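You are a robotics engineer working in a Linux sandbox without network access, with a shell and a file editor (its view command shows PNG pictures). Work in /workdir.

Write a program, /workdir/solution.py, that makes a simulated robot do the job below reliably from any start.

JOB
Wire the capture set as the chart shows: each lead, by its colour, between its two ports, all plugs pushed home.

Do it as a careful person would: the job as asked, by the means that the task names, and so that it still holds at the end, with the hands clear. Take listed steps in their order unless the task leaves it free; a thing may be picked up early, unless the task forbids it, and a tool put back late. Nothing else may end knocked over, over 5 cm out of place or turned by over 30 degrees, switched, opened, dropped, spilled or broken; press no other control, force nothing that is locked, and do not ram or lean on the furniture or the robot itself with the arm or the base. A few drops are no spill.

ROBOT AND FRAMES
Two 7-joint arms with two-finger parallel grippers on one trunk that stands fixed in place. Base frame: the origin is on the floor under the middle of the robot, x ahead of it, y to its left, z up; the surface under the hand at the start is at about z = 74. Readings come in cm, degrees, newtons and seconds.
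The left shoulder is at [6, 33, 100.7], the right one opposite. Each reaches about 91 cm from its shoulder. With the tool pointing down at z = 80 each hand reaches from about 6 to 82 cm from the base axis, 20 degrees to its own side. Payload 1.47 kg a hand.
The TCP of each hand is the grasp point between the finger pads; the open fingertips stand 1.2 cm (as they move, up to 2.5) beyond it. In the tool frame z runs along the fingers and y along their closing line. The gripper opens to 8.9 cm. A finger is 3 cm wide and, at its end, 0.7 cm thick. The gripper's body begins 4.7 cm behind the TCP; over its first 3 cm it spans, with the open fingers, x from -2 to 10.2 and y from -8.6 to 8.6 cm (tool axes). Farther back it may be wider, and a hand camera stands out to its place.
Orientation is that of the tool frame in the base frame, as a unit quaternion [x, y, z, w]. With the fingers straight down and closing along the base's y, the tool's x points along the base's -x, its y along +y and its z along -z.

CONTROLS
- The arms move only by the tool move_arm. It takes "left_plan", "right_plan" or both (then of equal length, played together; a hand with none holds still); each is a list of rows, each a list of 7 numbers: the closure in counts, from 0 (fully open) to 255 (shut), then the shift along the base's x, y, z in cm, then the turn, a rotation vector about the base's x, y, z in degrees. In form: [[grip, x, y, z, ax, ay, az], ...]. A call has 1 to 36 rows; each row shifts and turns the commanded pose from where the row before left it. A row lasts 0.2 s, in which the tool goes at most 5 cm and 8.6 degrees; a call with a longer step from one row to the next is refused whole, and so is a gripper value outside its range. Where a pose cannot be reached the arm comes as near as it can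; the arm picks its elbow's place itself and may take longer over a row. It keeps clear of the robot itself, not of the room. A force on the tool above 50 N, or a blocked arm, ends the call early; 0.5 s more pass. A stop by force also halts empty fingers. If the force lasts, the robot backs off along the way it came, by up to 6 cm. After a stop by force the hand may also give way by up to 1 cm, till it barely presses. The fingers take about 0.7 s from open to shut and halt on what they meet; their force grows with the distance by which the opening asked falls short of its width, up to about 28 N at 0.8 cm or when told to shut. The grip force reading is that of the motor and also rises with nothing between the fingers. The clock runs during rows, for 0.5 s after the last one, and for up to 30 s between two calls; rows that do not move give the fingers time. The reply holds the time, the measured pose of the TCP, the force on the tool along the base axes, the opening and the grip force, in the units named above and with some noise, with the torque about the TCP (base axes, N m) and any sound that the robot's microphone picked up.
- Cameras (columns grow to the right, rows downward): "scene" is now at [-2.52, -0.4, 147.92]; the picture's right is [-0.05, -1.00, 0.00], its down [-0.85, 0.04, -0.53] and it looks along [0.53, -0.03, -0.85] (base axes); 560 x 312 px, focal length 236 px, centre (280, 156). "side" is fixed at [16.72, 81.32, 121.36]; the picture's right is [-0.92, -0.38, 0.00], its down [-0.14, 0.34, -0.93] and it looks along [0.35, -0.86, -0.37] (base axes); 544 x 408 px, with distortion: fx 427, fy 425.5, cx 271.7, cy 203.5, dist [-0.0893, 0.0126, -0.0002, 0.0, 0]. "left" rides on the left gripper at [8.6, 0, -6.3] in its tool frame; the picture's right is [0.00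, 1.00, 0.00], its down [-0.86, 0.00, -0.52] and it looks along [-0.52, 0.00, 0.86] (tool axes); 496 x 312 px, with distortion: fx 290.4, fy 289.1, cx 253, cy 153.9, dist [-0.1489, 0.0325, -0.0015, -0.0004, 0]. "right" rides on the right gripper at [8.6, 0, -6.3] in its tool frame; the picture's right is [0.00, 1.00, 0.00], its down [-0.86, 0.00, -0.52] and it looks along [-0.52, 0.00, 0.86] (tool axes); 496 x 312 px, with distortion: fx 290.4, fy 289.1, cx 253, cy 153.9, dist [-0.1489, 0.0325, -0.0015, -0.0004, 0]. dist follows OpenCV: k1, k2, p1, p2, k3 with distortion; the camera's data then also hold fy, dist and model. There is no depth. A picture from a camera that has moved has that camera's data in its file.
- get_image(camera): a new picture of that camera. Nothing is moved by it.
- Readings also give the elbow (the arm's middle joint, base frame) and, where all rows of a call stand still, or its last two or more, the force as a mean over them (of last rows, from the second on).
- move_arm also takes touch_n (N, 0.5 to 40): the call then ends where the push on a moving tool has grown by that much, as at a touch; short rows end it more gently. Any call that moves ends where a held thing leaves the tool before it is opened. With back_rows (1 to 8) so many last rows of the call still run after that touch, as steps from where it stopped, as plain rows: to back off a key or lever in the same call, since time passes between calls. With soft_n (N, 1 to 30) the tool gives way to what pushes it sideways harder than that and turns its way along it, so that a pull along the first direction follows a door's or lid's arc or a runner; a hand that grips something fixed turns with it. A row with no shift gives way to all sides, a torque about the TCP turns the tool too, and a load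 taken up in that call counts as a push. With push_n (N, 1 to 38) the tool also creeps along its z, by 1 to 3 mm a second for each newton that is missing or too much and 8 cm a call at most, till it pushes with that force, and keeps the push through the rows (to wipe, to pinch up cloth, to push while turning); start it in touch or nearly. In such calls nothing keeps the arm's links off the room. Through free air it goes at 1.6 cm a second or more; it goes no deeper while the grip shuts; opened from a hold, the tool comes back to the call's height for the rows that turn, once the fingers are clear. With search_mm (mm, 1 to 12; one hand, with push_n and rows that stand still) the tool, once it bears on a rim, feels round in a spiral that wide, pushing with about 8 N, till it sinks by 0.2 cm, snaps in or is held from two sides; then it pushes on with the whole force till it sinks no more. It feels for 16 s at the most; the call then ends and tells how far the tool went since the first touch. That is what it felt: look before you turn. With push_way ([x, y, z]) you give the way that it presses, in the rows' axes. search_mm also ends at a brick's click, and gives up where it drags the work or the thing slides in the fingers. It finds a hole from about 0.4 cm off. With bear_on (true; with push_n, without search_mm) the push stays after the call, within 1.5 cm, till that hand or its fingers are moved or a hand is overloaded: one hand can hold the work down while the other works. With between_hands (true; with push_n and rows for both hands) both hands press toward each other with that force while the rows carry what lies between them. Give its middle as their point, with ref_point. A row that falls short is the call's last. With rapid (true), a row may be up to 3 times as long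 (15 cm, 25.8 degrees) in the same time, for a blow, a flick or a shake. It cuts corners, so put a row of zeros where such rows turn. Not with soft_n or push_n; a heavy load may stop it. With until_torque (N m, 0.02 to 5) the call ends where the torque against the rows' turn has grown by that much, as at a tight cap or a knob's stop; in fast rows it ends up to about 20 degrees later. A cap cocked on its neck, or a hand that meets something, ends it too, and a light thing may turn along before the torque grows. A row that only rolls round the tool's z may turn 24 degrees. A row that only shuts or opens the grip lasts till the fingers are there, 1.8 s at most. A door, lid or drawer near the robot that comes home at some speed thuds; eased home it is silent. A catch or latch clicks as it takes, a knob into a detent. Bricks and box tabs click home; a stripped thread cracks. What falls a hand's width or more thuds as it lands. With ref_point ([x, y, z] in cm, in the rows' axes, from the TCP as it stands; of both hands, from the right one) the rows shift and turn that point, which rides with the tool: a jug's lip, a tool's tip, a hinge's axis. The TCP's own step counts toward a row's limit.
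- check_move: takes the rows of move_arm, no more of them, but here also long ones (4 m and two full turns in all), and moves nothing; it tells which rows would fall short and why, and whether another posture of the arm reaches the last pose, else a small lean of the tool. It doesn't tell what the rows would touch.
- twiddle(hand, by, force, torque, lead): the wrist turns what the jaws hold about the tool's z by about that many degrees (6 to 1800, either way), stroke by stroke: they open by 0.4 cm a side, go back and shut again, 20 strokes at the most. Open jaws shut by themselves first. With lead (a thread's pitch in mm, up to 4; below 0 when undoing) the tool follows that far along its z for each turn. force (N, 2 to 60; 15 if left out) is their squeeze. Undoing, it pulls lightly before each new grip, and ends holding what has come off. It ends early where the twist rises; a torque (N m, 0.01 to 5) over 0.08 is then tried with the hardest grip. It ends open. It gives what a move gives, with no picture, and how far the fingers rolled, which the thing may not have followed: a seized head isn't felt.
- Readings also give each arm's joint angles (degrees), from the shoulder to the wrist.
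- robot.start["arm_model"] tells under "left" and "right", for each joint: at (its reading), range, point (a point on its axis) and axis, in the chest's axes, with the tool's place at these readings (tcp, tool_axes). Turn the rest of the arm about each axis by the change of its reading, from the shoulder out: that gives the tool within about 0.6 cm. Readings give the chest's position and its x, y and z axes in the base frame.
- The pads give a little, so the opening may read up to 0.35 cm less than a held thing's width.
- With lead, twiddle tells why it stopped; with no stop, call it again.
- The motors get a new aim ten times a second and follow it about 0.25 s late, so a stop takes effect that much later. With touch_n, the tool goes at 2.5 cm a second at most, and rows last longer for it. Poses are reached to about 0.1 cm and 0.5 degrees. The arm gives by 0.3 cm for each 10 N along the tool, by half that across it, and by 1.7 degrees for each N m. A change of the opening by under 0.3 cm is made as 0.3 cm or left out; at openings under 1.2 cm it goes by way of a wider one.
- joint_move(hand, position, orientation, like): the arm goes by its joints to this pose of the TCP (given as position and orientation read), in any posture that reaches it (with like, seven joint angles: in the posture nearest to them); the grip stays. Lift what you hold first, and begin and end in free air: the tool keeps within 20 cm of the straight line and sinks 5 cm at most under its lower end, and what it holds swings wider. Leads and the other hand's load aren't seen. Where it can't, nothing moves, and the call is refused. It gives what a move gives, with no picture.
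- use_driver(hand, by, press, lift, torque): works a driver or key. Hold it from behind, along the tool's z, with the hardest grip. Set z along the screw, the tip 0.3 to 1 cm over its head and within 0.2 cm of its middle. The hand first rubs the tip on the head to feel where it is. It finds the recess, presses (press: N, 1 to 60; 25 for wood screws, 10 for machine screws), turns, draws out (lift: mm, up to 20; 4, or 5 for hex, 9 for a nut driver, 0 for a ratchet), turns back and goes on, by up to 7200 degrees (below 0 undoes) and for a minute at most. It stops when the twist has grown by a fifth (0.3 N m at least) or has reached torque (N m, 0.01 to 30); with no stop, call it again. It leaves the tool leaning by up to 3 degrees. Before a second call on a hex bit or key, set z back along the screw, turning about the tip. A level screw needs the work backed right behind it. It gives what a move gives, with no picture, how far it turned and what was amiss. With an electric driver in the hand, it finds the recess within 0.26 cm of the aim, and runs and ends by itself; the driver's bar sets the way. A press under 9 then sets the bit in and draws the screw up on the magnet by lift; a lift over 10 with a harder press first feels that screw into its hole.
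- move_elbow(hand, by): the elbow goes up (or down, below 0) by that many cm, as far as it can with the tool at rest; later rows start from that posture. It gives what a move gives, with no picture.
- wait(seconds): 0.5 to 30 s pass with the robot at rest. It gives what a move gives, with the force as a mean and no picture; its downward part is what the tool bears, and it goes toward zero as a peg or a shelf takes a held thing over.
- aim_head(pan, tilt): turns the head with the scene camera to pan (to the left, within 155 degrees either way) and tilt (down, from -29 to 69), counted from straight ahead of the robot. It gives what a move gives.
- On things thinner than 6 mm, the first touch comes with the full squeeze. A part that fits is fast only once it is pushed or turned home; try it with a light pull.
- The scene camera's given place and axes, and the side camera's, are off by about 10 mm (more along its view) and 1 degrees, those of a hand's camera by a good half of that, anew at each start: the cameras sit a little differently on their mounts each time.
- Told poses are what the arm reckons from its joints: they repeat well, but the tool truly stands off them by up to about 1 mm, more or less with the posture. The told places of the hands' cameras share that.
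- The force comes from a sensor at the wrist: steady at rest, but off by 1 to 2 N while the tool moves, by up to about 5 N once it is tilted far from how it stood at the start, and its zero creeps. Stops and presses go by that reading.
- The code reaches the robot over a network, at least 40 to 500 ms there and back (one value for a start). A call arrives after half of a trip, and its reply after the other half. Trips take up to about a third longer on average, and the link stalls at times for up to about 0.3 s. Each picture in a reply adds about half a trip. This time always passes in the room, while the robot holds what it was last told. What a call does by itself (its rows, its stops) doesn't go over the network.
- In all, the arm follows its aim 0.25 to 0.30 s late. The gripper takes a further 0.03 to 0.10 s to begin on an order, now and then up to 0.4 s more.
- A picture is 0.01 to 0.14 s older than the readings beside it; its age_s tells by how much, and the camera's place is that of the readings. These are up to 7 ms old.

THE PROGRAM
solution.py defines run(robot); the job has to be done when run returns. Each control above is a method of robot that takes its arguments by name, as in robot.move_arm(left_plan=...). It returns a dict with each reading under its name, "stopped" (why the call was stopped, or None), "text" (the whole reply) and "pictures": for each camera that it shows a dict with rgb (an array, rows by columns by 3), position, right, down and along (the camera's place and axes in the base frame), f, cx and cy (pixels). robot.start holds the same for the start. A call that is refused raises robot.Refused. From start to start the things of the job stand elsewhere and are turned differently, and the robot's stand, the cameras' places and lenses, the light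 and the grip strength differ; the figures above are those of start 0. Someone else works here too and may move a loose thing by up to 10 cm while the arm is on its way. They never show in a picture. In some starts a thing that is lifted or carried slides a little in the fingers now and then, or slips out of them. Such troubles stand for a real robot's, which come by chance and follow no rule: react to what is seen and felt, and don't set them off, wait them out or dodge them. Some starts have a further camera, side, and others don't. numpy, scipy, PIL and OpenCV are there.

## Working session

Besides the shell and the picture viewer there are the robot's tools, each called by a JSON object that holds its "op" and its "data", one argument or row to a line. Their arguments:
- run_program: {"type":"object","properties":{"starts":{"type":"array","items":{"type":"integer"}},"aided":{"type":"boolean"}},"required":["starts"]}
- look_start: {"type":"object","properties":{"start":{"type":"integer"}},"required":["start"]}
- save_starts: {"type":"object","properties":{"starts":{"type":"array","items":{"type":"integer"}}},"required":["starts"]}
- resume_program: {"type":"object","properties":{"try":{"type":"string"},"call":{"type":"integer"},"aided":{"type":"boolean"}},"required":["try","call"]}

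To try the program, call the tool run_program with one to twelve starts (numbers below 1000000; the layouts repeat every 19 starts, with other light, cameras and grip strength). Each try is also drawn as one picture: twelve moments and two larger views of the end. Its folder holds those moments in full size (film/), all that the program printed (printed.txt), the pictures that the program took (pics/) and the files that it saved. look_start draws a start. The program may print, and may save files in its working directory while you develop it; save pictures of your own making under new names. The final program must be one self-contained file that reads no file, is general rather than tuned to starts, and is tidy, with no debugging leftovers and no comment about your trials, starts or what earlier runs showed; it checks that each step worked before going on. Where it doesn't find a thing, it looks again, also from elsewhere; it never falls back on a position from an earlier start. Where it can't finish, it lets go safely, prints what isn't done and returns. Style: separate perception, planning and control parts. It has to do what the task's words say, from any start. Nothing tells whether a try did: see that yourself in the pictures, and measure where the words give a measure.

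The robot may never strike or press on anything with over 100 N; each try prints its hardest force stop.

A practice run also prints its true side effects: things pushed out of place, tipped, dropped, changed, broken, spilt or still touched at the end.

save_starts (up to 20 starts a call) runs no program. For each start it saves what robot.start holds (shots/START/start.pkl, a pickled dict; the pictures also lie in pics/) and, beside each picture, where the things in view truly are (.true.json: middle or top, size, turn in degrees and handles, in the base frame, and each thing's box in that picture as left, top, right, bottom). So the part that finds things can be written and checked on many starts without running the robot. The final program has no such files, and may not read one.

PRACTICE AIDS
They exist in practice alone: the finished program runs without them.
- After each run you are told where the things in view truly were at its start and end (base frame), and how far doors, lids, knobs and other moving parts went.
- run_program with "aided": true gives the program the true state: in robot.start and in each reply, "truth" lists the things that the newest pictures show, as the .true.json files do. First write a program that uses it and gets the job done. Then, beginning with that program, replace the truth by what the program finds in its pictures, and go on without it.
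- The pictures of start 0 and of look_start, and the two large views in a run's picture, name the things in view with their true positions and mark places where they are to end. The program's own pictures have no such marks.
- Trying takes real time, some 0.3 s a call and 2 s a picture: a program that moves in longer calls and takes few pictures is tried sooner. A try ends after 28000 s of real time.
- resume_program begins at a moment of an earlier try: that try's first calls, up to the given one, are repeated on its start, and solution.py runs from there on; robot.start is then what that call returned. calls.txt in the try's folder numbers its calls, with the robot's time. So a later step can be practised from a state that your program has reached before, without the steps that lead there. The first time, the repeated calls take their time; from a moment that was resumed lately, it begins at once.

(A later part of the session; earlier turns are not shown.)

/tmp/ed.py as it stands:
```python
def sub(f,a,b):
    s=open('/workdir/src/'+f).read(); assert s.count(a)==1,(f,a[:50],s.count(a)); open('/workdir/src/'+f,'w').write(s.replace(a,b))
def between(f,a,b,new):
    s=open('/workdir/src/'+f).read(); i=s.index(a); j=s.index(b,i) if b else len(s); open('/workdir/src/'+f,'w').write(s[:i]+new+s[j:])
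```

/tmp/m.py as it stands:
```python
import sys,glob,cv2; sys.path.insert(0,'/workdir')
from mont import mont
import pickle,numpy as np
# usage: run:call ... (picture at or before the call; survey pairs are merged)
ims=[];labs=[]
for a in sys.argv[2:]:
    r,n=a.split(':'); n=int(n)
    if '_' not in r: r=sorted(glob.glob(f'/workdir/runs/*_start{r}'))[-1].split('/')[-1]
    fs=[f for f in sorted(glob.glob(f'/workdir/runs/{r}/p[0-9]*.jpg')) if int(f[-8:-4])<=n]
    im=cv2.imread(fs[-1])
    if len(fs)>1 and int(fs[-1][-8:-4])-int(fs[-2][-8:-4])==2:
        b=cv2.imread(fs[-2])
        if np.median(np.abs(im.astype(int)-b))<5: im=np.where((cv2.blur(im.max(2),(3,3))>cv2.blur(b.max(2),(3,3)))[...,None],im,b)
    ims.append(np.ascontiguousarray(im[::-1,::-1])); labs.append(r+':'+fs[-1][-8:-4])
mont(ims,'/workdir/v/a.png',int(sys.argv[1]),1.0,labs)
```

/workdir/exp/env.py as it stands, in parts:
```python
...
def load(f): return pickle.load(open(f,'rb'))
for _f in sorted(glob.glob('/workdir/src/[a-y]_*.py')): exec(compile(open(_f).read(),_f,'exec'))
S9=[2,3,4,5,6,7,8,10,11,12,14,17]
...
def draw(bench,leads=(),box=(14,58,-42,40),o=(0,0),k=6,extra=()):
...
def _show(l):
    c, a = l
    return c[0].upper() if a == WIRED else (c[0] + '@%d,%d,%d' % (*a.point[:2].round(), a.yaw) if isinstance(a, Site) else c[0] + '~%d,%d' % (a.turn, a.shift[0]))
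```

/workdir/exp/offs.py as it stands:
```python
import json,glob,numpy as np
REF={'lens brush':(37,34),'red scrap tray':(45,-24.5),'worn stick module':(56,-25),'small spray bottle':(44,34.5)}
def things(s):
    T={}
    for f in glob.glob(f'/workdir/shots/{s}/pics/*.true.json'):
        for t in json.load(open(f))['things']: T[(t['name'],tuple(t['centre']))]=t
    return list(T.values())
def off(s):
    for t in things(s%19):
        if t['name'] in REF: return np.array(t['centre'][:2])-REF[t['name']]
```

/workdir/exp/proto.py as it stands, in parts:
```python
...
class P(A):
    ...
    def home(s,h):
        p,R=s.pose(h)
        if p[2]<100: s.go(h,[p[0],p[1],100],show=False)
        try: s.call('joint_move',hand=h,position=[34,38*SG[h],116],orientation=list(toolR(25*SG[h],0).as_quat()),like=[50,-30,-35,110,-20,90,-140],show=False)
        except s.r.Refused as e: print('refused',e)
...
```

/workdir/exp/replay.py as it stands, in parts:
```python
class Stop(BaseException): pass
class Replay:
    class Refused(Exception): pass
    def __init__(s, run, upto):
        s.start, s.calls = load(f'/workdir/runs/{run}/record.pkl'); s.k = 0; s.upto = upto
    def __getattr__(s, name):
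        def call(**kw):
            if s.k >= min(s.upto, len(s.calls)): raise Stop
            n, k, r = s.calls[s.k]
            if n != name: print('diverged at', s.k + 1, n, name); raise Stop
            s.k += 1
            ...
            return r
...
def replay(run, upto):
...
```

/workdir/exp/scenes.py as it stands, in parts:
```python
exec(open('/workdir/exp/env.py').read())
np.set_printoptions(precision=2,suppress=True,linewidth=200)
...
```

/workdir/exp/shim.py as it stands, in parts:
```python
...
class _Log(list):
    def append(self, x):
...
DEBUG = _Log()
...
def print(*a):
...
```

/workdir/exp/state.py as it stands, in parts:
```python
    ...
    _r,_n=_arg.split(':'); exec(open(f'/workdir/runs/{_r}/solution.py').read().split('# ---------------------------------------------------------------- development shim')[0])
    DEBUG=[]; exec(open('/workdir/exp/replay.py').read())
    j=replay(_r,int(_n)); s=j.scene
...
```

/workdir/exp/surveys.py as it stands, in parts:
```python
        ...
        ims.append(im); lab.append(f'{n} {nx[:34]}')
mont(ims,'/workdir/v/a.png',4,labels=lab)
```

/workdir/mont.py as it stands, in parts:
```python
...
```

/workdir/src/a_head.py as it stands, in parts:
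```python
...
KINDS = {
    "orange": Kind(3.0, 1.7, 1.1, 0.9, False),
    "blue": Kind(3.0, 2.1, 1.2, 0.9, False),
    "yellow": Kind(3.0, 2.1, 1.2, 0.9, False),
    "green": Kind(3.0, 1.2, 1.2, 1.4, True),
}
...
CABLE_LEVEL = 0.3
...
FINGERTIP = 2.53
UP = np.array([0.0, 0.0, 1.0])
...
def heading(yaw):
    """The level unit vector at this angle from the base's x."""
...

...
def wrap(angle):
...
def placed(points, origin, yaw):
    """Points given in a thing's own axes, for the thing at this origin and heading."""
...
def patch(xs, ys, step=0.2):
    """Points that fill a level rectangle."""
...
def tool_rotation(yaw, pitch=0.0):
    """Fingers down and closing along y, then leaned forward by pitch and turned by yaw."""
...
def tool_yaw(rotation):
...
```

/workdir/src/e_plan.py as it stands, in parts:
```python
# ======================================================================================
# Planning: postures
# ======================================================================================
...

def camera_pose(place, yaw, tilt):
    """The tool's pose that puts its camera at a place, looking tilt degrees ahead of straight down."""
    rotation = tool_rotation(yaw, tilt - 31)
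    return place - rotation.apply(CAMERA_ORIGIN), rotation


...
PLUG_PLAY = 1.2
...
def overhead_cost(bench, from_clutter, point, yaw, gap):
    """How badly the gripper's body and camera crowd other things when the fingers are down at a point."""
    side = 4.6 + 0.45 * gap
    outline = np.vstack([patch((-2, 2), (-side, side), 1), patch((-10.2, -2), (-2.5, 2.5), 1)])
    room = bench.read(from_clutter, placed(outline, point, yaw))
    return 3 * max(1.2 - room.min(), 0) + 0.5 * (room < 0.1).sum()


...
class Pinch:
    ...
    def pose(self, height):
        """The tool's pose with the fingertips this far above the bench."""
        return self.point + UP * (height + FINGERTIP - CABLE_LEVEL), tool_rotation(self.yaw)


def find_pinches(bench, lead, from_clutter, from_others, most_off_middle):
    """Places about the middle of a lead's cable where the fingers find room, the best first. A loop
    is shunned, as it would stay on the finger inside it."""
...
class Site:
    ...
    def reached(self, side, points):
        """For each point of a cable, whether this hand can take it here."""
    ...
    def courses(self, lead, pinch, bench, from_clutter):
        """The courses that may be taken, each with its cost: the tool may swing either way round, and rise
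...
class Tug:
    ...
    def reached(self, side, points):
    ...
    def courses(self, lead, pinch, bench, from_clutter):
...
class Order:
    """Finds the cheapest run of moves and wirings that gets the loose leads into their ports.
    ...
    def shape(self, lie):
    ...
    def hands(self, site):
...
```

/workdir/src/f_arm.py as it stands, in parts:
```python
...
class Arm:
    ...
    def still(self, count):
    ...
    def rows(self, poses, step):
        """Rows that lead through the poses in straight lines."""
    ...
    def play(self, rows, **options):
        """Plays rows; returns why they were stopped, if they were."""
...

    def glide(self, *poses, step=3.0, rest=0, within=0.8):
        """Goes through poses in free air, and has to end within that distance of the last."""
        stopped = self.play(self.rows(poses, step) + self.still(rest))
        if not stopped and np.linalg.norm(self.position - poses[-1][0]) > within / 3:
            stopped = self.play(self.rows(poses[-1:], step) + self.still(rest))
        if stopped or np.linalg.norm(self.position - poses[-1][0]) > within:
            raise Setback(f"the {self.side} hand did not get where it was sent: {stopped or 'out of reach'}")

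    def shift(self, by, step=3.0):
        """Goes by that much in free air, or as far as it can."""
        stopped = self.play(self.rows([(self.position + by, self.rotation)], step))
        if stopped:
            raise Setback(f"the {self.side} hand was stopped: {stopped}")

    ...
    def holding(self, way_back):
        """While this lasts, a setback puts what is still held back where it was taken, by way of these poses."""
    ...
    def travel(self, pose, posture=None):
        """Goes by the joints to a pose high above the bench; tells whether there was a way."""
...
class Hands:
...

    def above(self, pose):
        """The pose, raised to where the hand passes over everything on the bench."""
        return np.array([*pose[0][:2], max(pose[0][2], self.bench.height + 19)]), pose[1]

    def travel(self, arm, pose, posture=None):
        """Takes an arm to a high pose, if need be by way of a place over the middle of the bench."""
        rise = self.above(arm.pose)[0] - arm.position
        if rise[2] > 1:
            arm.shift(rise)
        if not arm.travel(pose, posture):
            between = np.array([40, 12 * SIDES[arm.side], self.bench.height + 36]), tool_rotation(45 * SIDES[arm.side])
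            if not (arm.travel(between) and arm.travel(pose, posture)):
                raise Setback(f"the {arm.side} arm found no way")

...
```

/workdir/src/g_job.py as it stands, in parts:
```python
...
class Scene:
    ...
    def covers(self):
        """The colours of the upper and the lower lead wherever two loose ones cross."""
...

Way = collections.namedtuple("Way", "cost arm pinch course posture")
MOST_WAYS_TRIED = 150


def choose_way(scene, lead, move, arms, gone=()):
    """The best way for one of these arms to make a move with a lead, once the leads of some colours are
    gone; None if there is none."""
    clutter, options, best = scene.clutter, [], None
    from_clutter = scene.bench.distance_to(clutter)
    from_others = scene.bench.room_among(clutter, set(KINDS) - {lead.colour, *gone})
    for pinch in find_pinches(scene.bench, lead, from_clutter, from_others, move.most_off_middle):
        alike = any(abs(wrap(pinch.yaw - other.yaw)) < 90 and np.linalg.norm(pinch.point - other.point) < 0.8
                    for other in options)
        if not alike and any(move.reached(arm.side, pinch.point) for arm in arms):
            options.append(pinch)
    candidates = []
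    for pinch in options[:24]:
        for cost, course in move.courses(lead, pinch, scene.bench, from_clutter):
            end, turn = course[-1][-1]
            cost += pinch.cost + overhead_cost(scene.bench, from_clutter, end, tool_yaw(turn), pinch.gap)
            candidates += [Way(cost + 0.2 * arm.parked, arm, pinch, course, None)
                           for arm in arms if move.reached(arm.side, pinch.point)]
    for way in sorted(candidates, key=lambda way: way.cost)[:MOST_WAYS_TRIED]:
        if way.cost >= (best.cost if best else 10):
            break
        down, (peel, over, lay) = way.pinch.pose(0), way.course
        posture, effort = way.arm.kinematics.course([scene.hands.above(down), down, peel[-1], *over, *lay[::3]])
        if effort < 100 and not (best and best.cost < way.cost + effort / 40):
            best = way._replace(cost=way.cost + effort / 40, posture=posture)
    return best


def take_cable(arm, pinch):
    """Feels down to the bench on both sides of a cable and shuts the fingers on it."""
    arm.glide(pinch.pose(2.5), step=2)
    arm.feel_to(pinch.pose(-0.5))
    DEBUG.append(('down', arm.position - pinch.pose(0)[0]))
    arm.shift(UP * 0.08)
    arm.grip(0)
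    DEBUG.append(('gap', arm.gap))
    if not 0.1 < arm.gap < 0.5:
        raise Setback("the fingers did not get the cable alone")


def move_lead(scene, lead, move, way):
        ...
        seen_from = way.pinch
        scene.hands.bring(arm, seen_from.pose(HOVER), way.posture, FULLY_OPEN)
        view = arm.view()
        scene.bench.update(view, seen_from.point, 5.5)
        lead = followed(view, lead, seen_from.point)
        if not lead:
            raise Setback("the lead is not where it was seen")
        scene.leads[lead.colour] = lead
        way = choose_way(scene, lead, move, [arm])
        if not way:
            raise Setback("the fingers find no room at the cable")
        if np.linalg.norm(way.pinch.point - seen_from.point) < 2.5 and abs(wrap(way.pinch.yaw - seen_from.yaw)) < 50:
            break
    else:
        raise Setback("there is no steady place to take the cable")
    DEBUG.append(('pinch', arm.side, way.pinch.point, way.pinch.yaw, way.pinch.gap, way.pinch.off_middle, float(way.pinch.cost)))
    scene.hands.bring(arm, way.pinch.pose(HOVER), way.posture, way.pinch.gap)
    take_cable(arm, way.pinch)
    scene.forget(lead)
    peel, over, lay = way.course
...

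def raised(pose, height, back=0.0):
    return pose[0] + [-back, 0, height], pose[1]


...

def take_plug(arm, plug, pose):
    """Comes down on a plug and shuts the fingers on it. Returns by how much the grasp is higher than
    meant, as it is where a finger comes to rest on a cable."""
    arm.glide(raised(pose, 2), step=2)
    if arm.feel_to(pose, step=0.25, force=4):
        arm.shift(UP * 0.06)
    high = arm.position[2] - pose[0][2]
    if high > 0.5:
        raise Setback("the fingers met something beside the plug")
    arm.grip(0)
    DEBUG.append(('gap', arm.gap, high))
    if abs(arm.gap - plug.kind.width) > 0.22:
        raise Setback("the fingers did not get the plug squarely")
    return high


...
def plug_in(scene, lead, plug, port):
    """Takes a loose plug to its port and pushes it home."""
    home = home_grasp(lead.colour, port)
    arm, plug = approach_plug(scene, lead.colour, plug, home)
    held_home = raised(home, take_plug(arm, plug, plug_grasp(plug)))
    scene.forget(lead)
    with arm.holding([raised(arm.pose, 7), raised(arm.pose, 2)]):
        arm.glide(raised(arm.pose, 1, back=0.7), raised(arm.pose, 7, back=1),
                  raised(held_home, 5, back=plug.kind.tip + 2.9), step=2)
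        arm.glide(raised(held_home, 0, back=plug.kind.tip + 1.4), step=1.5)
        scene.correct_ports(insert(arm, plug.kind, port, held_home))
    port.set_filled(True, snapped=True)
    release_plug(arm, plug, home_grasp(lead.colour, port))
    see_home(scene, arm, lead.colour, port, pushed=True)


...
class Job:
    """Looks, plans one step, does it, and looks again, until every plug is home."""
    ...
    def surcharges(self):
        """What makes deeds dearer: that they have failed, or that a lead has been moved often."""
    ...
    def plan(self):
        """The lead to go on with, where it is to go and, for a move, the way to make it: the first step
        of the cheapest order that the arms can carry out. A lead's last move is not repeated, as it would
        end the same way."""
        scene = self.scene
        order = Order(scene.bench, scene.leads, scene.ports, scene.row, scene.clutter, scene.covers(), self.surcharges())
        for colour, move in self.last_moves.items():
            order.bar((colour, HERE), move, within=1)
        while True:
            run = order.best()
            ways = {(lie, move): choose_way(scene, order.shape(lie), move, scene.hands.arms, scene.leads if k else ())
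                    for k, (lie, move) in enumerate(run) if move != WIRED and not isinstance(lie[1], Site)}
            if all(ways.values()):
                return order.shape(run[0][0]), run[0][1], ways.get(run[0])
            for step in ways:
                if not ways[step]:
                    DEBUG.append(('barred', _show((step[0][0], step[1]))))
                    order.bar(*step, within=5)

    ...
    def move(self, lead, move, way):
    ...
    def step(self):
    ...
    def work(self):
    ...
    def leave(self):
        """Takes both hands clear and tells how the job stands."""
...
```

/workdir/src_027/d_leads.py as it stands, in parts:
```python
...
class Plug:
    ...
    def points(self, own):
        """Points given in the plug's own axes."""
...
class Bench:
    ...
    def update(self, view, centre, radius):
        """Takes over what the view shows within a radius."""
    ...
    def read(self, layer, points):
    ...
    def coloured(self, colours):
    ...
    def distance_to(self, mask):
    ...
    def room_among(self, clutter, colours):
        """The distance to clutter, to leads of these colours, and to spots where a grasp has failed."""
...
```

```bash
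cd /workdir; cp -r src src_032; python3 - <<'E'
import json,glob
for s in (1063,1055,1009):
  for f in glob.glob(f'/workdir/shots/{s}/pics/000_scene.true.json'):
    for t in json.load(open(f))['things']:
        if 'plug' in t['name'] or 'port' in t['name']: continue
        if s==1063 or t['name'].find('bottle')>=0 or 'brush' in t['name']: print(s,{k:v for k,v in t.items() if k not in('box','handles')})
E
cat > /tmp/g1.py <<'E'
exec(open('/workdir/exp/env.py').read()); exec(open('/workdir/exp/replay.py').read())
np.set_printoptions(precision=2,suppress=True,linewidth=200)
j=replay('032_start1063',199); sc=j.scene; b=sc.bench
fc=b.distance_to(sc.clutter)
for p in sc.leads['orange'].plugs:
    gap=p.kind.width+PLUG_PLAY; side=4.6+.45*gap
    outline = np.vstack([patch((-2, 2), (-side, side), 1), patch((-10.2, -2), (-2.5, 2.5), 1)])
    room=b.read(fc,placed(outline,p.centre-2*heading(p.yaw),p.yaw))
    print(p.centre,p.yaw,overhead_cost(b,fc,p.centre-2*heading(p.yaw),p.yaw,gap),room.min(),(room<.1).sum())
im=draw(b,sc.leads.values(),box=(14,60,-42,48),o=(5,0),k=10)
cv2.imwrite('/workdir/v/a.png',im)
pickle.dump((b.bare,),open('/tmp/bare.pkl','wb'))
E
python3 /tmp/g1.py
```

```text
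1063 {'name': 'orange lead', 'centre': [45.1, 8.8, 74.8], 'corners': [[38.4, 10.1, 74.6], [50.9, 2.3, 74.5], [53.5, 6.4, 74.6], [40.9, 13.8, 74.8]], 'top_z': 75.6}
1063 {'name': 'blue lead', 'centre': [34.8, -4.4, 74.3], 'corners': [[27.8, -4.7, 74.2], [42.5, -8.8, 74.6], [43.7, -4.2, 74.6], [28.5, -1.1, 74.2]], 'top_z': 74.6}
1063 {'name': 'yellow lead', 'centre': [40.2, 16.0, 74.4], 'corners': [[33.6, 13.5, 74.6], [35.3, 10.7, 74.3], [48.8, 18.2, 74.6], [46.5, 22.4, 74.6]], 'top_z': 74.6}
1063 {'name': 'green lead', 'centre': [39.2, 12.2, 74.4], 'corners': [[32.1, 11.3, 74.2], [47.8, 10.0, 74.6], [47.7, 13.7, 74.7], [32.4, 14.5, 74.2]], 'top_z': 74.8}
1063 {'name': 'lens brush', 'centre': [42.0, 34.0, 78.4], 'size': [2.3, 2.3, 8.8], 'yaw': -90.0, 'tilt': 0, 'foot_top_z': [74.0, 82.8]}
1063 {'name': 'small spray bottle', 'centre': [49.0, 34.5, 79.3], 'size': [3.2, 3.2, 10.6], 'yaw': -90.0, 'tilt': 0, 'foot_top_z': [74.0, 84.6]}
1063 {'name': 'duster', 'centre': [41.4, 49.3, 76.1], 'corners': [[33.3, 54.2, 74.3], [39.8, 39.4, 75.0], [53.2, 51.2, 75.4], [49.2, 60.3, 74.1]], 'top_z': 79.6, 'own_corners': [[33.3, 54.2, 74.3], [40.2, 48.6, 74.1], [37.3, 44.5, 76.2], [49.2, 60.3, 74.1]], 'lies_open': 0.28}
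1063 {'name': 'caddy', 'centre': [64.5, 47.2, 75.4], 'size': [24.6, 19.0, 2.8], 'yaw': -90.0, 'tilt': 0, 'foot_top_z': [74.0, 76.8]}
1055 {'name': 'small spray bottle', 'centre': [39.0, 24.5, 79.3], 'size': [3.2, 3.2, 10.6], 'yaw': -90.0, 'tilt': 0, 'foot_top_z': [74.0, 84.6]}
1055 {'name': 'lens brush', 'centre': [32.0, 24.0, 78.4], 'size': [2.3, 2.3, 8.8], 'yaw': -90.0, 'tilt': 0, 'foot_top_z': [74.0, 82.8]}
1009 {'name': 'small spray bottle', 'centre': [39.0, 24.5, 79.3], 'size': [3.2, 3.2, 10.6], 'yaw': -90.0, 'tilt': 0, 'foot_top_z': [74.0, 84.6]}
1009 {'name': 'lens brush', 'centre': [32.0, 24.0, 78.4], 'size': [2.3, 2.3, 8.8], 'yaw': -90.0, 'tilt': 0, 'foot_top_z': [74.0, 82.8]}
[48.5  19.8  74.46] 6 0.0 7.328948228482922 0
[49.3  28.2  74.46] 6 5.1 0.0 3
```

View /workdir/v/a.png

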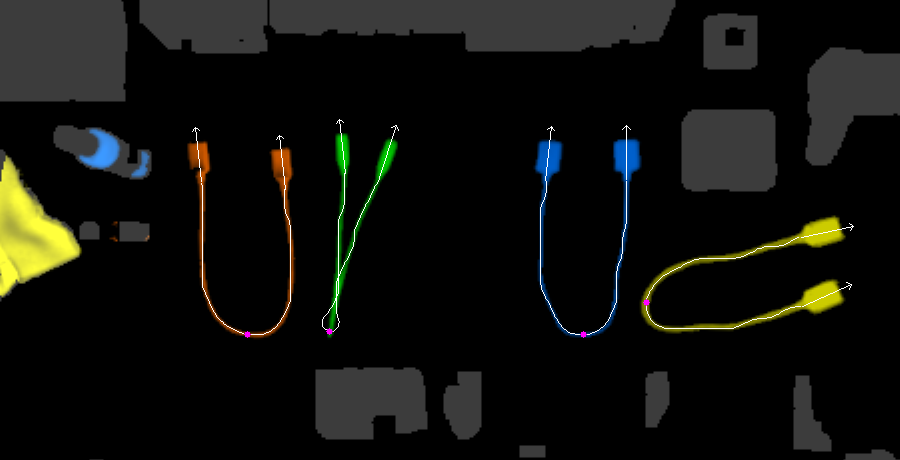

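```bash
cd /workdir; cat > /tmp/g2.py <<'E'
import sys
exec(open('/workdir/exp/env.py').read().replace('/workdir/src/','/workdir/src_032/')); exec(open('/workdir/exp/replay.py').read())
np.set_printoptions(precision=1,suppress=True,linewidth=200)
def room_of(b,fc,point,yaw,gap):
    side=4.6+.45*gap
    outline = placed(np.vstack([patch((-2, 2), (-side, side), 1), patch((-10.2, -2), (-2.5, 2.5), 1)]),point,yaw)
    room=b.read(fc,outline); return room.min(),int((room<.1).sum()),outline[room.argmin(),:2]-[O[0],O[1]]
_pi=plug_in;_tc=take_cable
def plug_in(scene,lead,plug,port):
    b=scene.bench; fc=b.distance_to(scene.clutter)
    r=room_of(b,fc,plug.centre-2*heading(plug.yaw),plug.yaw,plug.kind.width+PLUG_PLAY)
    # nearest other cable to the tip
    tip=plug.points([(x,0,0) for x in np.linspace(plug.kind.length/2,plug.kind.length/2+plug.kind.tip,5)])
    d=b.read(b.distance_to(b.coloured(set(KINDS)-{lead.colour})>0.3),tip).min()
    own=cKDTree(lead.cable[:,:2]).query(tip[:,:2])[0].min()
    if r[0]<1.2 or min(d,own)<2.0: print('  ',R.k,'plug',lead.colour,plug.centre[:2]-O[:2],plug.yaw,'room %.1f %d'%r[:2],r[2],'tip other %.1f own %.1f'%(d,own),flush=True)
    return _pi(scene,lead,plug,port)
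def take_cable(arm,pinch):
    b=J.scene.bench; fc=b.distance_to(J.scene.clutter)
    r=room_of(b,fc,pinch.point,pinch.yaw,pinch.gap)
    if r[0]<1.2: print('  ',R.k,'pinch',pinch.point[:2]-O[:2],round(pinch.yaw),'room %.1f %d'%r[:2],r[2],flush=True)
    return _tc(arm,pinch)
for run in sys.argv[1:]:
    O=np.array(off(int(run.split('t')[-1])%19),float)
    print(run,O,flush=True); R=Replay(run,99999); J=Job(R)
    try: J.work()
    except Stop: pass
E
cat exp/offs.py; (python3 /tmp/g2.py 032_start1001 032_start1007 032_start1009 032_start1011 032_start1012 032_start1019 > /tmp/g2a.txt 2>&1 &) ; timeout 560 python3 /tmp/g2.py 032_start1043 032_start1053 032_start1055 032_start1063 032_start1065 032_start1067 > /tmp/g2b.txt 2>&1; cat /tmp/g2a.txt /tmp/g2b.txt | cut -c1-150
```

```text
import json,glob,numpy as np
REF={'lens brush':(37,34),'red scrap tray':(45,-24.5),'worn stick module':(56,-25),'small spray bottle':(44,34.5)}
def things(s):
    T={}
    for f in glob.glob(f'/workdir/shots/{s}/pics/*.true.json'):
        for t in json.load(open(f))['things']: T[(t['name'],tuple(t['centre']))]=t
    return list(T.values())
def off(s):
    for t in things(s%19):
        if t['name'] in REF: return np.array(t['centre'][:2])-REF[t['name']]
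032_start1001 [  0. -10.]
032_start1007 [0. 0.]
032_start1009 [ -5. -10.]
   366 plug yellow [42.7 -1.6] 18 room 10.8 0 [44.6 -7.4] tip other 1.6 own 4.0
Setback: the fingers did not get the plug squarely.
   383 plug yellow [42.9 -1.5] 18 room 10.6 0 [44.8 -7.3] tip other 1.5 own 4.0
032_start1011 [-5.  5.]
   268 plug blue [44.9  1.4] 0 room 7.3 0 [44.9 -4.7] tip other 0.7 own 4.0
   351 plug green [ 44.  -13.7] -6 room 1.0 0 [ 43.4 -19.4] tip other 10.8 own 4.3
   381 plug green [45.3 -4.8] 36 room 5.9 0 [47.4 -7.7] tip other 1.9 own 4.1
032_start1012 [-5.  5.]
Setback: the left hand did not get where it was sent: stopped in row 10 (left hand): the held thing left the tool; the commanded pose is now the measu
032_start1019 [-5.  0.]
032_start1043 [  5. -10.]
032_start1053 [ -5. -10.]
Setback: there is no steady place to take the cable.
032_start1055 [ -5. -10.]
   65 pinch [31.  29.7] 127 room 1.2 0 [35.4 33.1]
   372 plug green [ 44.  -14.2] -24 room 1.0 0 [ 41.7 -19.4] tip other 10.8 own 4.2
   402 plug green [44.3 -5.3] 36 room 7.3 0 [47.  -9.1] tip other 0.0 own 4.1
Setback: the yellow plug is not in its port.
   462 plug yellow [52.   2.8] -18 room 1.2 0 [53.9  8.6] tip other 0.9 own 3.6
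Setback: the right hand did not get where it was sent: stopped in row 4 (right hand): the force on the tool passed its limit at 50 N (the readings are
   476 plug yellow [52.3  3.2] -24 room 0.7 0 [54.8  8.8] tip other 1.4 own 4.0
Setback: the right hand did not get where it was sent: stopped in row 4 (right hand): the force on the tool passed its limit at 50 N (the readings are
   490 plug yellow [52.  3.] -24 room 1.3 0 [53.2  5.8] tip other 1.2 own 4.1
Setback: the right hand did not get where it was sent: stopped in row 5 (right hand): the force on the tool passed its limit at 50 N (the readings are
   504 plug yellow [52.  3.] -24 room 1.3 0 [53.2  5.8] tip other 1.2 own 4.1
Setback: the right hand did not get where it was sent: stopped in row 4 (right hand): the force on the tool passed its limit at 50 N (the readings are
   518 plug yellow [51.9  3. ] -24 room 1.4 0 [53.1  5.8] tip other 1.2 own 4.0
Setback: the right hand did not get where it was sent: stopped in row 5 (right hand): the force on the tool passed its limit at 50 N (the readings are
032_start1063 [5. 0.]
   198 plug orange [44.3 28.2] 6 room 0.0 3 [43.8 33.1] tip other 5.0 own 4.1
Setback: the left hand did not get where it was sent: stopped in row 1 (left hand): the force on the tool passed its limit at 57 N (the readings are f
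032_start1065 [0. 0.]
032_start1067 [-5. -5.]
Setback: there is no steady place to take the cable.
   123 pinch [30.3 30.4] -64 room 1.1 0 [34.9 33.7]
Setback: there is no steady place to take the cable.
```

```bash
cd /workdir; cat > /tmp/g3.py <<'E'
import sys
exec(open('/workdir/exp/env.py').read().replace('/workdir/src/','/workdir/src_032/')); exec(open('/workdir/exp/replay.py').read())
np.set_printoptions(precision=1,suppress=True,linewidth=200)
_cw=choose_way
def choose_way(scene,lead,move,arms,gone=()):
    w=_cw(scene,lead,move,arms,gone)
    if not gone and w: print(R.k,len(arms),_show((lead.colour,move)),w.arm.side,w.pinch.point[:2],round(w.pinch.yaw),w.pinch.gap,'pinch %.2f total %.2f'%(w.pinch.cost,w.cost),flush=True)
    return w
for run,upto in zip(sys.argv[1::2],sys.argv[2::2]):
    print(run); R=Replay(run,int(upto)); J=Job(R)
    try: J.work()
    except Stop: pass
E
python3 /tmp/g3.py 032_start1053 110 > /tmp/g3a.txt 2>&1 & python3 /tmp/g3.py 032_start1067 335 > /tmp/g3b.txt 2>&1; wait; cat /tmp/g3a.txt /tmp/g3b.txt | cut -c1-140
```

```text
032_start1053
63 2 b@26,-48,90 right [ 19.3 -10.2] 58 2.2 pinch 0.07 total 0.84
67 1 b@26,-48,90 right [20.4 -9.2] 203 2.2 pinch 0.66 total 1.76
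71 1 b@26,-48,90 right [19.6 -9.7] 47 2.2 pinch 0.27 total 1.10
75 1 b@26,-48,90 right [20.3 -9.2] 202 2.2 pinch 0.66 total 1.76
Setback: there is no steady place to take the cable.
89 2 b@26,-48,90 right [21.6 -9.1] 4 2.2 pinch 0.93 total 2.03
93 1 b@26,-48,90 right [21.6 -9. ] 360 2.2 pinch 0.93 total 2.01
032_start1067
51 2 g@26,-48,90 right [20.9  8.5] 103 2.2 pinch 0.45 total 1.14
55 1 g@26,-48,90 right [21.2  9.8] 245 2.2 pinch 0.17 total 1.03
59 1 g@26,-48,90 right [21.   8.5] 101 2.2 pinch 0.15 total 0.98
63 1 g@26,-48,90 right [21.2  9.7] 245 2.2 pinch 0.16 total 1.02
Setback: there is no steady place to take the cable.
69 2 g@26,-48,90 right [22.3 10.9] 202 2.2 pinch 0.89 total 1.80
73 1 g@26,-48,90 right [22.3 10.9] 205 2.2 pinch 0.91 total 1.80
93 2 o@22,8,0 right [26.6 -9.7] 112 2.2 pinch -0.08 total 0.25
96 1 o@22,8,0 right [ 26.8 -10.2] 116 2.2 pinch -0.08 total 0.29
116 2 y@22,-6,0 right [25.5 25. ] -52 2.2 pinch 1.12 total 2.12
119 1 y@22,-6,0 right [25.3 25.4] -64 2.2 pinch 1.18 total 2.26
263 2 b@22,2,0 left [ 27.9 -17.5] -101 2.2 pinch 0.07 total 0.77
266 1 b@22,2,0 left [ 27.5 -17.9] 89 2.2 pinch -0.16 total 0.58
270 1 b@22,2,0 left [ 27.6 -17.9] 93 2.2 pinch -0.19 total 0.57
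288 2 b@22,14,0 right [22.   1.7] 273 2.2 pinch -0.16 total 0.30
292 1 b@22,14,0 right [21.7  1.7] 272 2.2 pinch -0.22 total 0.05
309 2 g@22,-10,0 right [ 27.  -47.3] 336 2.2 pinch 0.20 total 1.42
312 1 g@22,-10,0 right [ 26.6 -47.2] 144 2.2 pinch 0.28 total 1.96
316 1 g@22,-10,0 right [ 27.1 -47.4] 331 2.2 pinch 0.12 total 1.25
320 1 g@22,-10,0 right [ 26.6 -47.2] 145 2.2 pinch 0.26 total 1.99
Setback: there is no steady place to take the cable.
326 2 b@22,4,0 right [21.2 14.6] -89 2.2 pinch -0.12 total 0.21
330 1 b@22,4,0 right [21.4 14.2] 98 2.2 pinch -0.19 total 0.08
334 1 b@22,4,0 right [21.5 14.2] 97 2.2 pinch -0.21 total 0.06
```

```bash
cd /workdir; cat build.sh; cat > /tmp/e1.py <<'E'
exec(open('/tmp/ed.py').read())
# planning: move choose_way
between('g_job.py','Way = collections.namedtuple','def take_cable','\n')
sub('e_plan.py','''def camera_pose(place, yaw, tilt):''','''def above(bench, pose):
    """The pose, raised to where the hand passes over everything on the bench."""
    return np.array([*pose[0][:2], max(pose[0][2], bench.height + 19)]), pose[1]


def raised(pose, height, back=0.0):
    return pose[0] + [-back, 0, height], pose[1]


def tilted(pose, pivot, angle):
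    """A pose that faces along x, turned nose up about a point."""
    turn = Rotation.from_euler("y", -angle, degrees=True)
    return pivot + turn.apply(pose[0] - pivot), turn * pose[1]


def camera_pose(place, yaw, tilt):''')
between('g_job.py','def raised(pose','def take_plug','')
sub('e_plan.py','''        return self.point + UP * (height + FINGERTIP - CABLE_LEVEL), tool_rotation(self.yaw)
''','''        return self.point + UP * (height + FINGERTIP - CABLE_LEVEL), tool_rotation(self.yaw)

    def is_near(self, other, within, turn):
        return np.linalg.norm(self.point - other.point) < within and abs(wrap(self.yaw - other.yaw)) < turn
''')
sub('e_plan.py','''# ======================================================================================
# Planning: the order of work''','''Way = collections.namedtuple("Way", "cost arm pinch course posture")
MOST_WAYS_TRIED = 150


def choose_way(bench, clutter, lead, move, arms, gone=(), favoured=None):
    """The best way for one of these arms to make a move with a lead, once the leads of some colours are
    gone; None if there is none. Pinches near a favoured one are preferred."""
    from_clutter, from_others = bench.distance_to(clutter), bench.room_among(clutter, set(KINDS) - {lead.colour, *gone})
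    pinches, ways, best = [], [], None
    for pinch in find_pinches(bench, lead, from_clutter, from_others, move.most_off_middle):
        alike = any(pinch.is_near(other, 0.8, 90) for other in pinches)
        if not alike and any(move.reached(arm.side, pinch.point) for arm in arms):
            pinches.append(pinch)
    for pinch in pinches[:24]:
        elsewhere = bool(favoured and not pinch.is_near(favoured, *SEEN_WELL))
        for cost, course in move.courses(lead, pinch, bench, from_clutter):
            end, turn = course[-1][-1]
            cost += pinch.cost + elsewhere + overhead_cost(bench, from_clutter, end, tool_yaw(turn), pinch.gap)
            ways += [Way(cost + 0.2 * arm.parked, arm, pinch, course, None)
                     for arm in arms if move.reached(arm.side, pinch.point)]
    for way in sorted(ways, key=lambda way: way.cost)[:MOST_WAYS_TRIED]:
        if way.cost >= (best.cost if best else 10):
            break
        down, (peel, over, lay) = way.pinch.pose(0), way.course
        posture, effort = way.arm.kinematics.course([above(bench, down), down, peel[-1], *over, *lay[::3]])
        if effort < 100 and not (best and best.cost < way.cost + effort / 40):
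            best = way._replace(cost=way.cost + effort / 40, posture=posture)
    return best


# ======================================================================================
# Planning: the order of work''')
sub('e_plan.py','''    def is_near(self, other, within, turn):
''','''    def is_near(self, other, within=2.5, turn=50):
''')
sub('e_plan.py','pinch.is_near(favoured, *SEEN_WELL)','pinch.is_near(favoured)')
sub('e_plan.py','pinch.is_near(other, 0.8, 90)','pinch.is_near(other, within=0.8, turn=90)')
sub('g_job.py','way = choose_way(scene, lead, move, [arm])','way = choose_way(scene.bench, scene.clutter, lead, move, [arm], favoured=seen_from)')
sub('g_job.py','''if np.linalg.norm(way.pinch.point - seen_from.point) < 2.5 and abs(wrap(way.pinch.yaw - seen_from.yaw)) < 50:''','if way.pinch.is_near(seen_from):')
sub('g_job.py','''        scene = self.scene
        order = Order(scene.bench, scene.leads, scene.ports, scene.row, scene.clutter, scene.covers(), self.surcharges())
''','''        scene = self.scene
        bench, clutter, arms = scene.bench, scene.clutter, scene.hands.arms
        order = Order(bench, scene.leads, scene.ports, scene.row, clutter, scene.covers(), self.surcharges())
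''')
sub('g_job.py','choose_way(scene, order.shape(lie), move, scene.hands.arms, scene.leads if k else ())','choose_way(bench, clutter, order.shape(lie), move, arms, scene.leads if k else ())')
between('f_arm.py','    def above(self, pose):','    def travel(self, arm, pose, posture=None):','')
s=open('/workdir/src/f_arm.py').read().replace('self.above(','above(self.bench, '); open('/workdir/src/f_arm.py','w').write(s)
# guarded descents
sub('f_arm.py','''    def glide(self, *poses, step=3.0, rest=0, within=0.8):
        """Goes through poses in free air, and has to end within that distance of the last."""
        stopped = self.play(self.rows(poses, step) + self.still(rest))
        if not stopped and np.linalg.norm(self.position - poses[-1][0]) > within / 3:
            stopped = self.play(self.rows(poses[-1:], step) + self.still(rest))
''','''    def glide(self, *poses, step=3.0, rest=0, within=0.8, **options):
        """Goes through poses in free air, and has to end within that distance of the last."""
        stopped = self.play(self.rows(poses, step) + self.still(rest), **options)
        if not stopped and np.linalg.norm(self.position - poses[-1][0]) > within / 3:
            stopped = self.play(self.rows(poses[-1:], step) + self.still(rest), **options)
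''')
sub('f_arm.py','''    def shift(self, by, step=3.0):''','''    def descend(self, pose):
        """Glides down among the things on the bench, ready to stop at a touch."""
        self.glide(pose, step=0.5, touch_n=5)

    def shift(self, by, step=3.0):''')
sub('g_job.py','arm.glide(pinch.pose(2.5), step=2)','arm.descend(pinch.pose(2.5))')
sub('g_job.py','arm.glide(raised(pose, 2), step=2)','arm.descend(raised(pose, 2))')
# retreat
sub('g_job.py','''    """Takes a loose plug to its port and pushes it home."""''','''    """Takes a loose plug to its port and pushes it home. The plug is drawn back before it is lifted, as
    its tip may lie under a cable."""''')
sub('g_job.py','''    with arm.holding([raised(arm.pose, 7), raised(arm.pose, 2)]):
        arm.glide(raised(arm.pose, 1, back=0.7), raised(arm.pose, 7, back=1),
                  raised(held_home, 5, back=plug.kind.tip + 2.9), step=2)
''','''    drawn_back = arm.position - heading(plug.yaw) * (plug.kind.tip + 0.9), arm.rotation
    with arm.holding([raised(arm.pose, 7), raised(arm.pose, 2)]):
        arm.glide(raised(drawn_back, 0.5), step=0.8, rest=1, within=3)
        arm.glide(raised(drawn_back, 7), raised(held_home, 5, back=plug.kind.tip + 2.9), step=2)
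''')
sub('e_plan.py','''    return 3 * max(1.2 - room.min(), 0) + 0.5 * (room < 0.1).sum()
''','''    return 3 * max(1.2 - room.min(), 0) + 3 * np.sqrt((room < 0.1).sum())
''')
E
python3 /tmp/e1.py; grep -n "above" src/*.py | grep -v '"""'; python3 /tmp/t1.py
```

```text
#!/bin/sh
cd /workdir; cat src/[a-y]_*.py > solution.py
[ "$1" = final ] || cat exp/shim.py $1 >> solution.py
python3 -c "import ast;ast.parse(open('solution.py').read())"; wc -l solution.py
src/e_plan.py:111:def above(bench, pose):
src/e_plan.py:384:        posture, effort = way.arm.kinematics.course([above(bench, down), down, peel[-1], *over, *lay[::3]])
src/f_arm.py:176:        rise = above(self.bench, arm.pose)[0] - arm.position
src/f_arm.py:194:            posture, effort = arm.kinematics.course([above(self.bench, poses[0]), *poses])
src/f_arm.py:209:            self.travel(arm, above(self.bench, pose), posture)
src/f_arm.py:243:                arm.play(arm.rows([above(self.bench, arm.pose)], 2))
src/g_job.py:300:    from_above = arm.view()
src/g_job.py:301:    fitted, amiss = fit_plug(from_above, colour, plug)
src/g_job.py:302:    pitch = find_pitch([from_above, from_the_side], colour, fitted) if aside else 0.0
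src/g_job.py:305:        fitted, amiss = fit_plug(from_above, colour, replace(fitted, pitch=pitch).resting_on(scene.bench.height))
L0 19.03 5987 o@32,-22,-90 y@27,1,0 Y G o@27,17,0 O b@27,17,0 B 7.4s ('right', 1.25, 1.3) []
L2 13.61 1970 y@27,-53,90 b~-30,4 b@22,5,0 G B o@22,3,0 O y@22,-7,0 Y 7.6s ('right', 0.25, 0.64) []
L4 16.83 10292 g@27,-17,-90 o@22,12,0 b@22,-8,0 Y O b@22,12,0 B g@22,2,0 G 9.4s ('right', 0.25, 1.78) []
L5 12.27 7945 o@27,-17,-90 g@22,2,0 b@22,18,0 G y~30,4 y@22,2,0 B o@22,18,0 O y@22,8,0 Y 7.7s ('right', 0.25, 1.28) []
L7 11.9 3204 g@36,-17,-90 y@32,14,0 o@32,28,0 Y o@32,24,0 O b@32,22,0 g@32,2,0 G B 6.4s ('right', 1.0, 4.12) []
L10 11.57 1987 y@27,-53,90 g@22,-11,0 O b~-16,4 b@22,7,0 G B y@22,-7,0 Y 7.7s ('right', 0.75, 2.42) []
L11 10.95 2047 y@37,-36,-90 b@32,5,0 G B o@32,-1,0 O y@32,-11,0 Y 5.3s ('right', 0.75, 0.74) []
L12 12.0 1944 g@30,-22,-90 y@27,-48,90 b~30,0 o@22,19,0 O b@22,7,0 B y@22,-1,0 Y g@22,-3,0 G 6.3s ('right', 2.75, 2.46) []
L14 17.85 1785 o~-30,0 o@30,-23,-90 b@26,-53,90 y@22,-6,0 Y G o@22,16,0 O b@22,12,0 B 6.4s ('right', 10.25, 2.0) []
L15 6.07 369 y@32,-15,-90 o@27,19,0 O b@27,17,0 G B y@27,3,0 Y 2.8s ('right', 0.25, 0.85) []
L16 8.56 1544 y@27,-3,0 g@32,-22,-90 o@27,15,0 O b@27,13,0 B Y g@27,-7,0 G 4.7s ('left', 1.75, 0.77) []
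L18 17.47 4603 o~30,0 y~-30,0 y@37,-17,-90 b@32,24,0 g@32,-8,0 b@32,20,0 B o@32,14,0 G O y@32,4,0 Y 11.4s ('left', 7.25, 1.83) []
L1 8.68 1380 g@32,-47,90 o@27,14,0 y@27,0,0 O b@27,18,0 B Y g@27,-2,0 G 4.9s ('right', 0.0, 1.07) []
L8 10.23 1146 b@26,-52,90 o@30,-24,-90 y@22,-10,0 Y g@22,-12,0 o@22,10,0 O b@22,8,0 G B 4.6s ('right', 0.0, 0.67) []
```

```bash
cd /workdir; cat > exp/snap.py <<'E'
# usage: snap.py SRC RUN CALL -> /workdir/exp/state.pkl : the Job at the last step boundary at or before CALL
import sys,types,glob,pickle,copy
sys.path[:0]=['/workdir/exp','/workdir']
src,run,upto=sys.argv[1],sys.argv[2],int(sys.argv[3])
old=types.ModuleType('old'); sys.modules['old']=old; O=old.__dict__
for _f in sorted(glob.glob(f'/workdir/{src}/[a-y]_*.py')): exec(compile(open(_f).read(),_f,'exec'),O)
O.update(DEBUG=[],_show=lambda l:'',load=lambda f:pickle.load(open(f,'rb'))); exec(open('/workdir/exp/replay.py').read(),O)
R=O['Replay'](run,upto); j=O['Job'](R); step=O['Job'].step; last=[None]
def st(self):
    for a in self.scene.hands.arms: a.robot=None
    last[0]=(R.k,pickle.dumps(self))
    for a in self.scene.hands.arms: a.robot=R
    step(self)
O['Job'].step=st
try: j.work()
except O['Stop']: pass
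open('/workdir/exp/state.pkl','wb').write(last[0][1]); print('resume at call',last[0][0])
E
cat > exp/resume.py <<'E'
class _U(pickle.Unpickler):
    def find_class(s, m, n): return globals()[n] if m == 'old' else super().find_class(m, n)
def _run(robot):
    job = _U(open('/workdir/exp/state.pkl', 'rb')).load()
    for a in job.scene.hands.arms: a.robot = robot
    job.work(); job.leave()
E
python3 exp/snap.py src_032 032_start1055 402; ./build.sh exp/resume.py
```

```text
resume at call 396
2132 solution.py
```

{"op": "resume_program", "data": {
  "try": "032_start1055",
  "call": 396
}}

```text
start 1055: the program ran to its end; ended at 864 s after 71 calls; force stops 0; side effects: none; picture: runs/033_start1055/film.png
truly, at the start (base frame, cm): orange lead middle [24.1, -1.2, 74.3]; orange plug middle [35.1, 2.2, 74.5], turned -85.0 degrees; orange plug middle [35.5, -2.6, 74.5], turned -85.0 degrees; blue lead middle [27.3, -24.3, 74.3]; blue plug middle [36.8, -17.8, 74.6], turned -67.0 degrees; blue plug middle [38.6, -22.2, 74.6], turned -67.0 degrees; yellow lead middle [32.9, 19.9, 74.3]; yellow plug middle [44.6, 18.5, 74.6], turned -114.0 degrees; yellow plug middle [42.6, 14.1, 74.6], turned -114.0 degrees; green lead middle [36.0, -0.4, 74.5]; green plug middle [47.7, -0.8, 74.6], turned -106.0 degrees; green plug middle [46.4, -5.5, 74.6], turned -106.0 degrees; small spray bottle middle [39.0, 24.5, 79.3], turned -90.0 degrees; red scrap tray middle [40.0, -34.5, 75.0], turned -90.0 degrees; lens brush middle [32.0, 24.0, 78.4], turned -90.0 degrees; worn stick module middle [51.0, -35.0, 76.0], turned -90.0 degrees
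truly, at the end (base frame, cm): orange lead middle [37.9, 13.1, 75.8]; orange plug middle [48.9, 18.4, 77.2], turned -90.0 degrees; orange plug middle [48.9, 7.5, 77.2], turned -90.0 degrees; blue lead middle [37.9, 8.6, 75.7]; blue plug middle [48.9, 13.6, 77.2], turned -90.0 degrees; blue plug middle [48.9, 3.3, 77.2], turned -90.0 degrees; yellow lead middle [38.1, -7.9, 75.6]; yellow plug middle [48.9, -0.9, 77.2], turned -90.0 degrees; yellow plug middle [48.9, -14.3, 77.2], turned -91.0 degrees; green lead middle [38.8, -15.0, 75.9]; green plug middle [49.2, -5.1, 77.2], turned -90.0 degrees; green plug middle [49.2, -24.5, 77.2], turned -90.0 degrees
Done: all plugs were seen home in their ports.
end 863.5 71
```

```bash
cd /workdir; cat runs/033_start1055/notes.txt | cut -c1-160 | head -40; python3 /tmp/m.py 2 033_start1055:13 033_start1055:36
```

```text
   6  764.3 survey g:[[39, -15, 36], [50, -25, 0]]
   6  764.3 == PLUG green [ 39.3 -15.3] 36 -> -5.1
  13  775.8 stereo 13 0.00
  13  775.8 fit left [ 39.09 -15.25  74.49] 37.35 0.01 [-0.21  0.05  0.  ]
  16  784.0 gap 1.20 0.02
  20  791.8 tilt 0.50 [47.74 -5.15 79.33]
  22  794.7    step [-1.37 -5.16 79.32] [ 0. -0.  0.] False
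  23  796.1    step [-1.14 -5.07 79.23] [-1.  1. -1.] False
  24  797.6    step [-0.96 -5.1  79.22] [-4.  2. -0.] False
  25  799.0    step [-0.59 -5.1  79.22] [-4.  1.  0.] False
  26  800.5    step [-0.48 -5.08 79.22] [-8.  2.  2.] False
  27  801.9    step [-0.43 -5.09 79.23] [-11.   2.   1.] False
  28  803.4    step [-0.35 -5.08 79.26] [-14.   1.   1.] False
  29  804.8 HEARD snap
  29  804.8    step [ 0.09 -5.05 79.26] [-13.  -1.  -0.] True
  30  806.2    eased [-3.  2. -0.]
  30  806.2 felt [ 0.06  0.07 -0.11] [0. 0. 0.]
  33  810.1 seat -0.07 -0.04 0.50 0.01
  33  810.1 == INSPECT
  38  818.3 seat 0.04 0.00 0.05 0.04
  41  821.6 seat 0.08 -0.09 0.27 0.07
  46  828.9 seat -0.02 -0.04 -0.34 0.05
  51  834.7 seat -0.03 -0.06 0.21 0.01
  53  836.7 seat -0.01 -0.04 0.06 0.04
  56  840.2 seat -0.02 -0.04 0.45 0.01
  61  846.6 seat 0.00 -0.05 -1.08 0.02
  63  848.4 REFUSED joint_move it found no way there; nothing moved
  69  859.0 seat -0.02 -0.06 0.17 0.02
  71  863.5 !! Done: all plugs were seen home in their ports.
```

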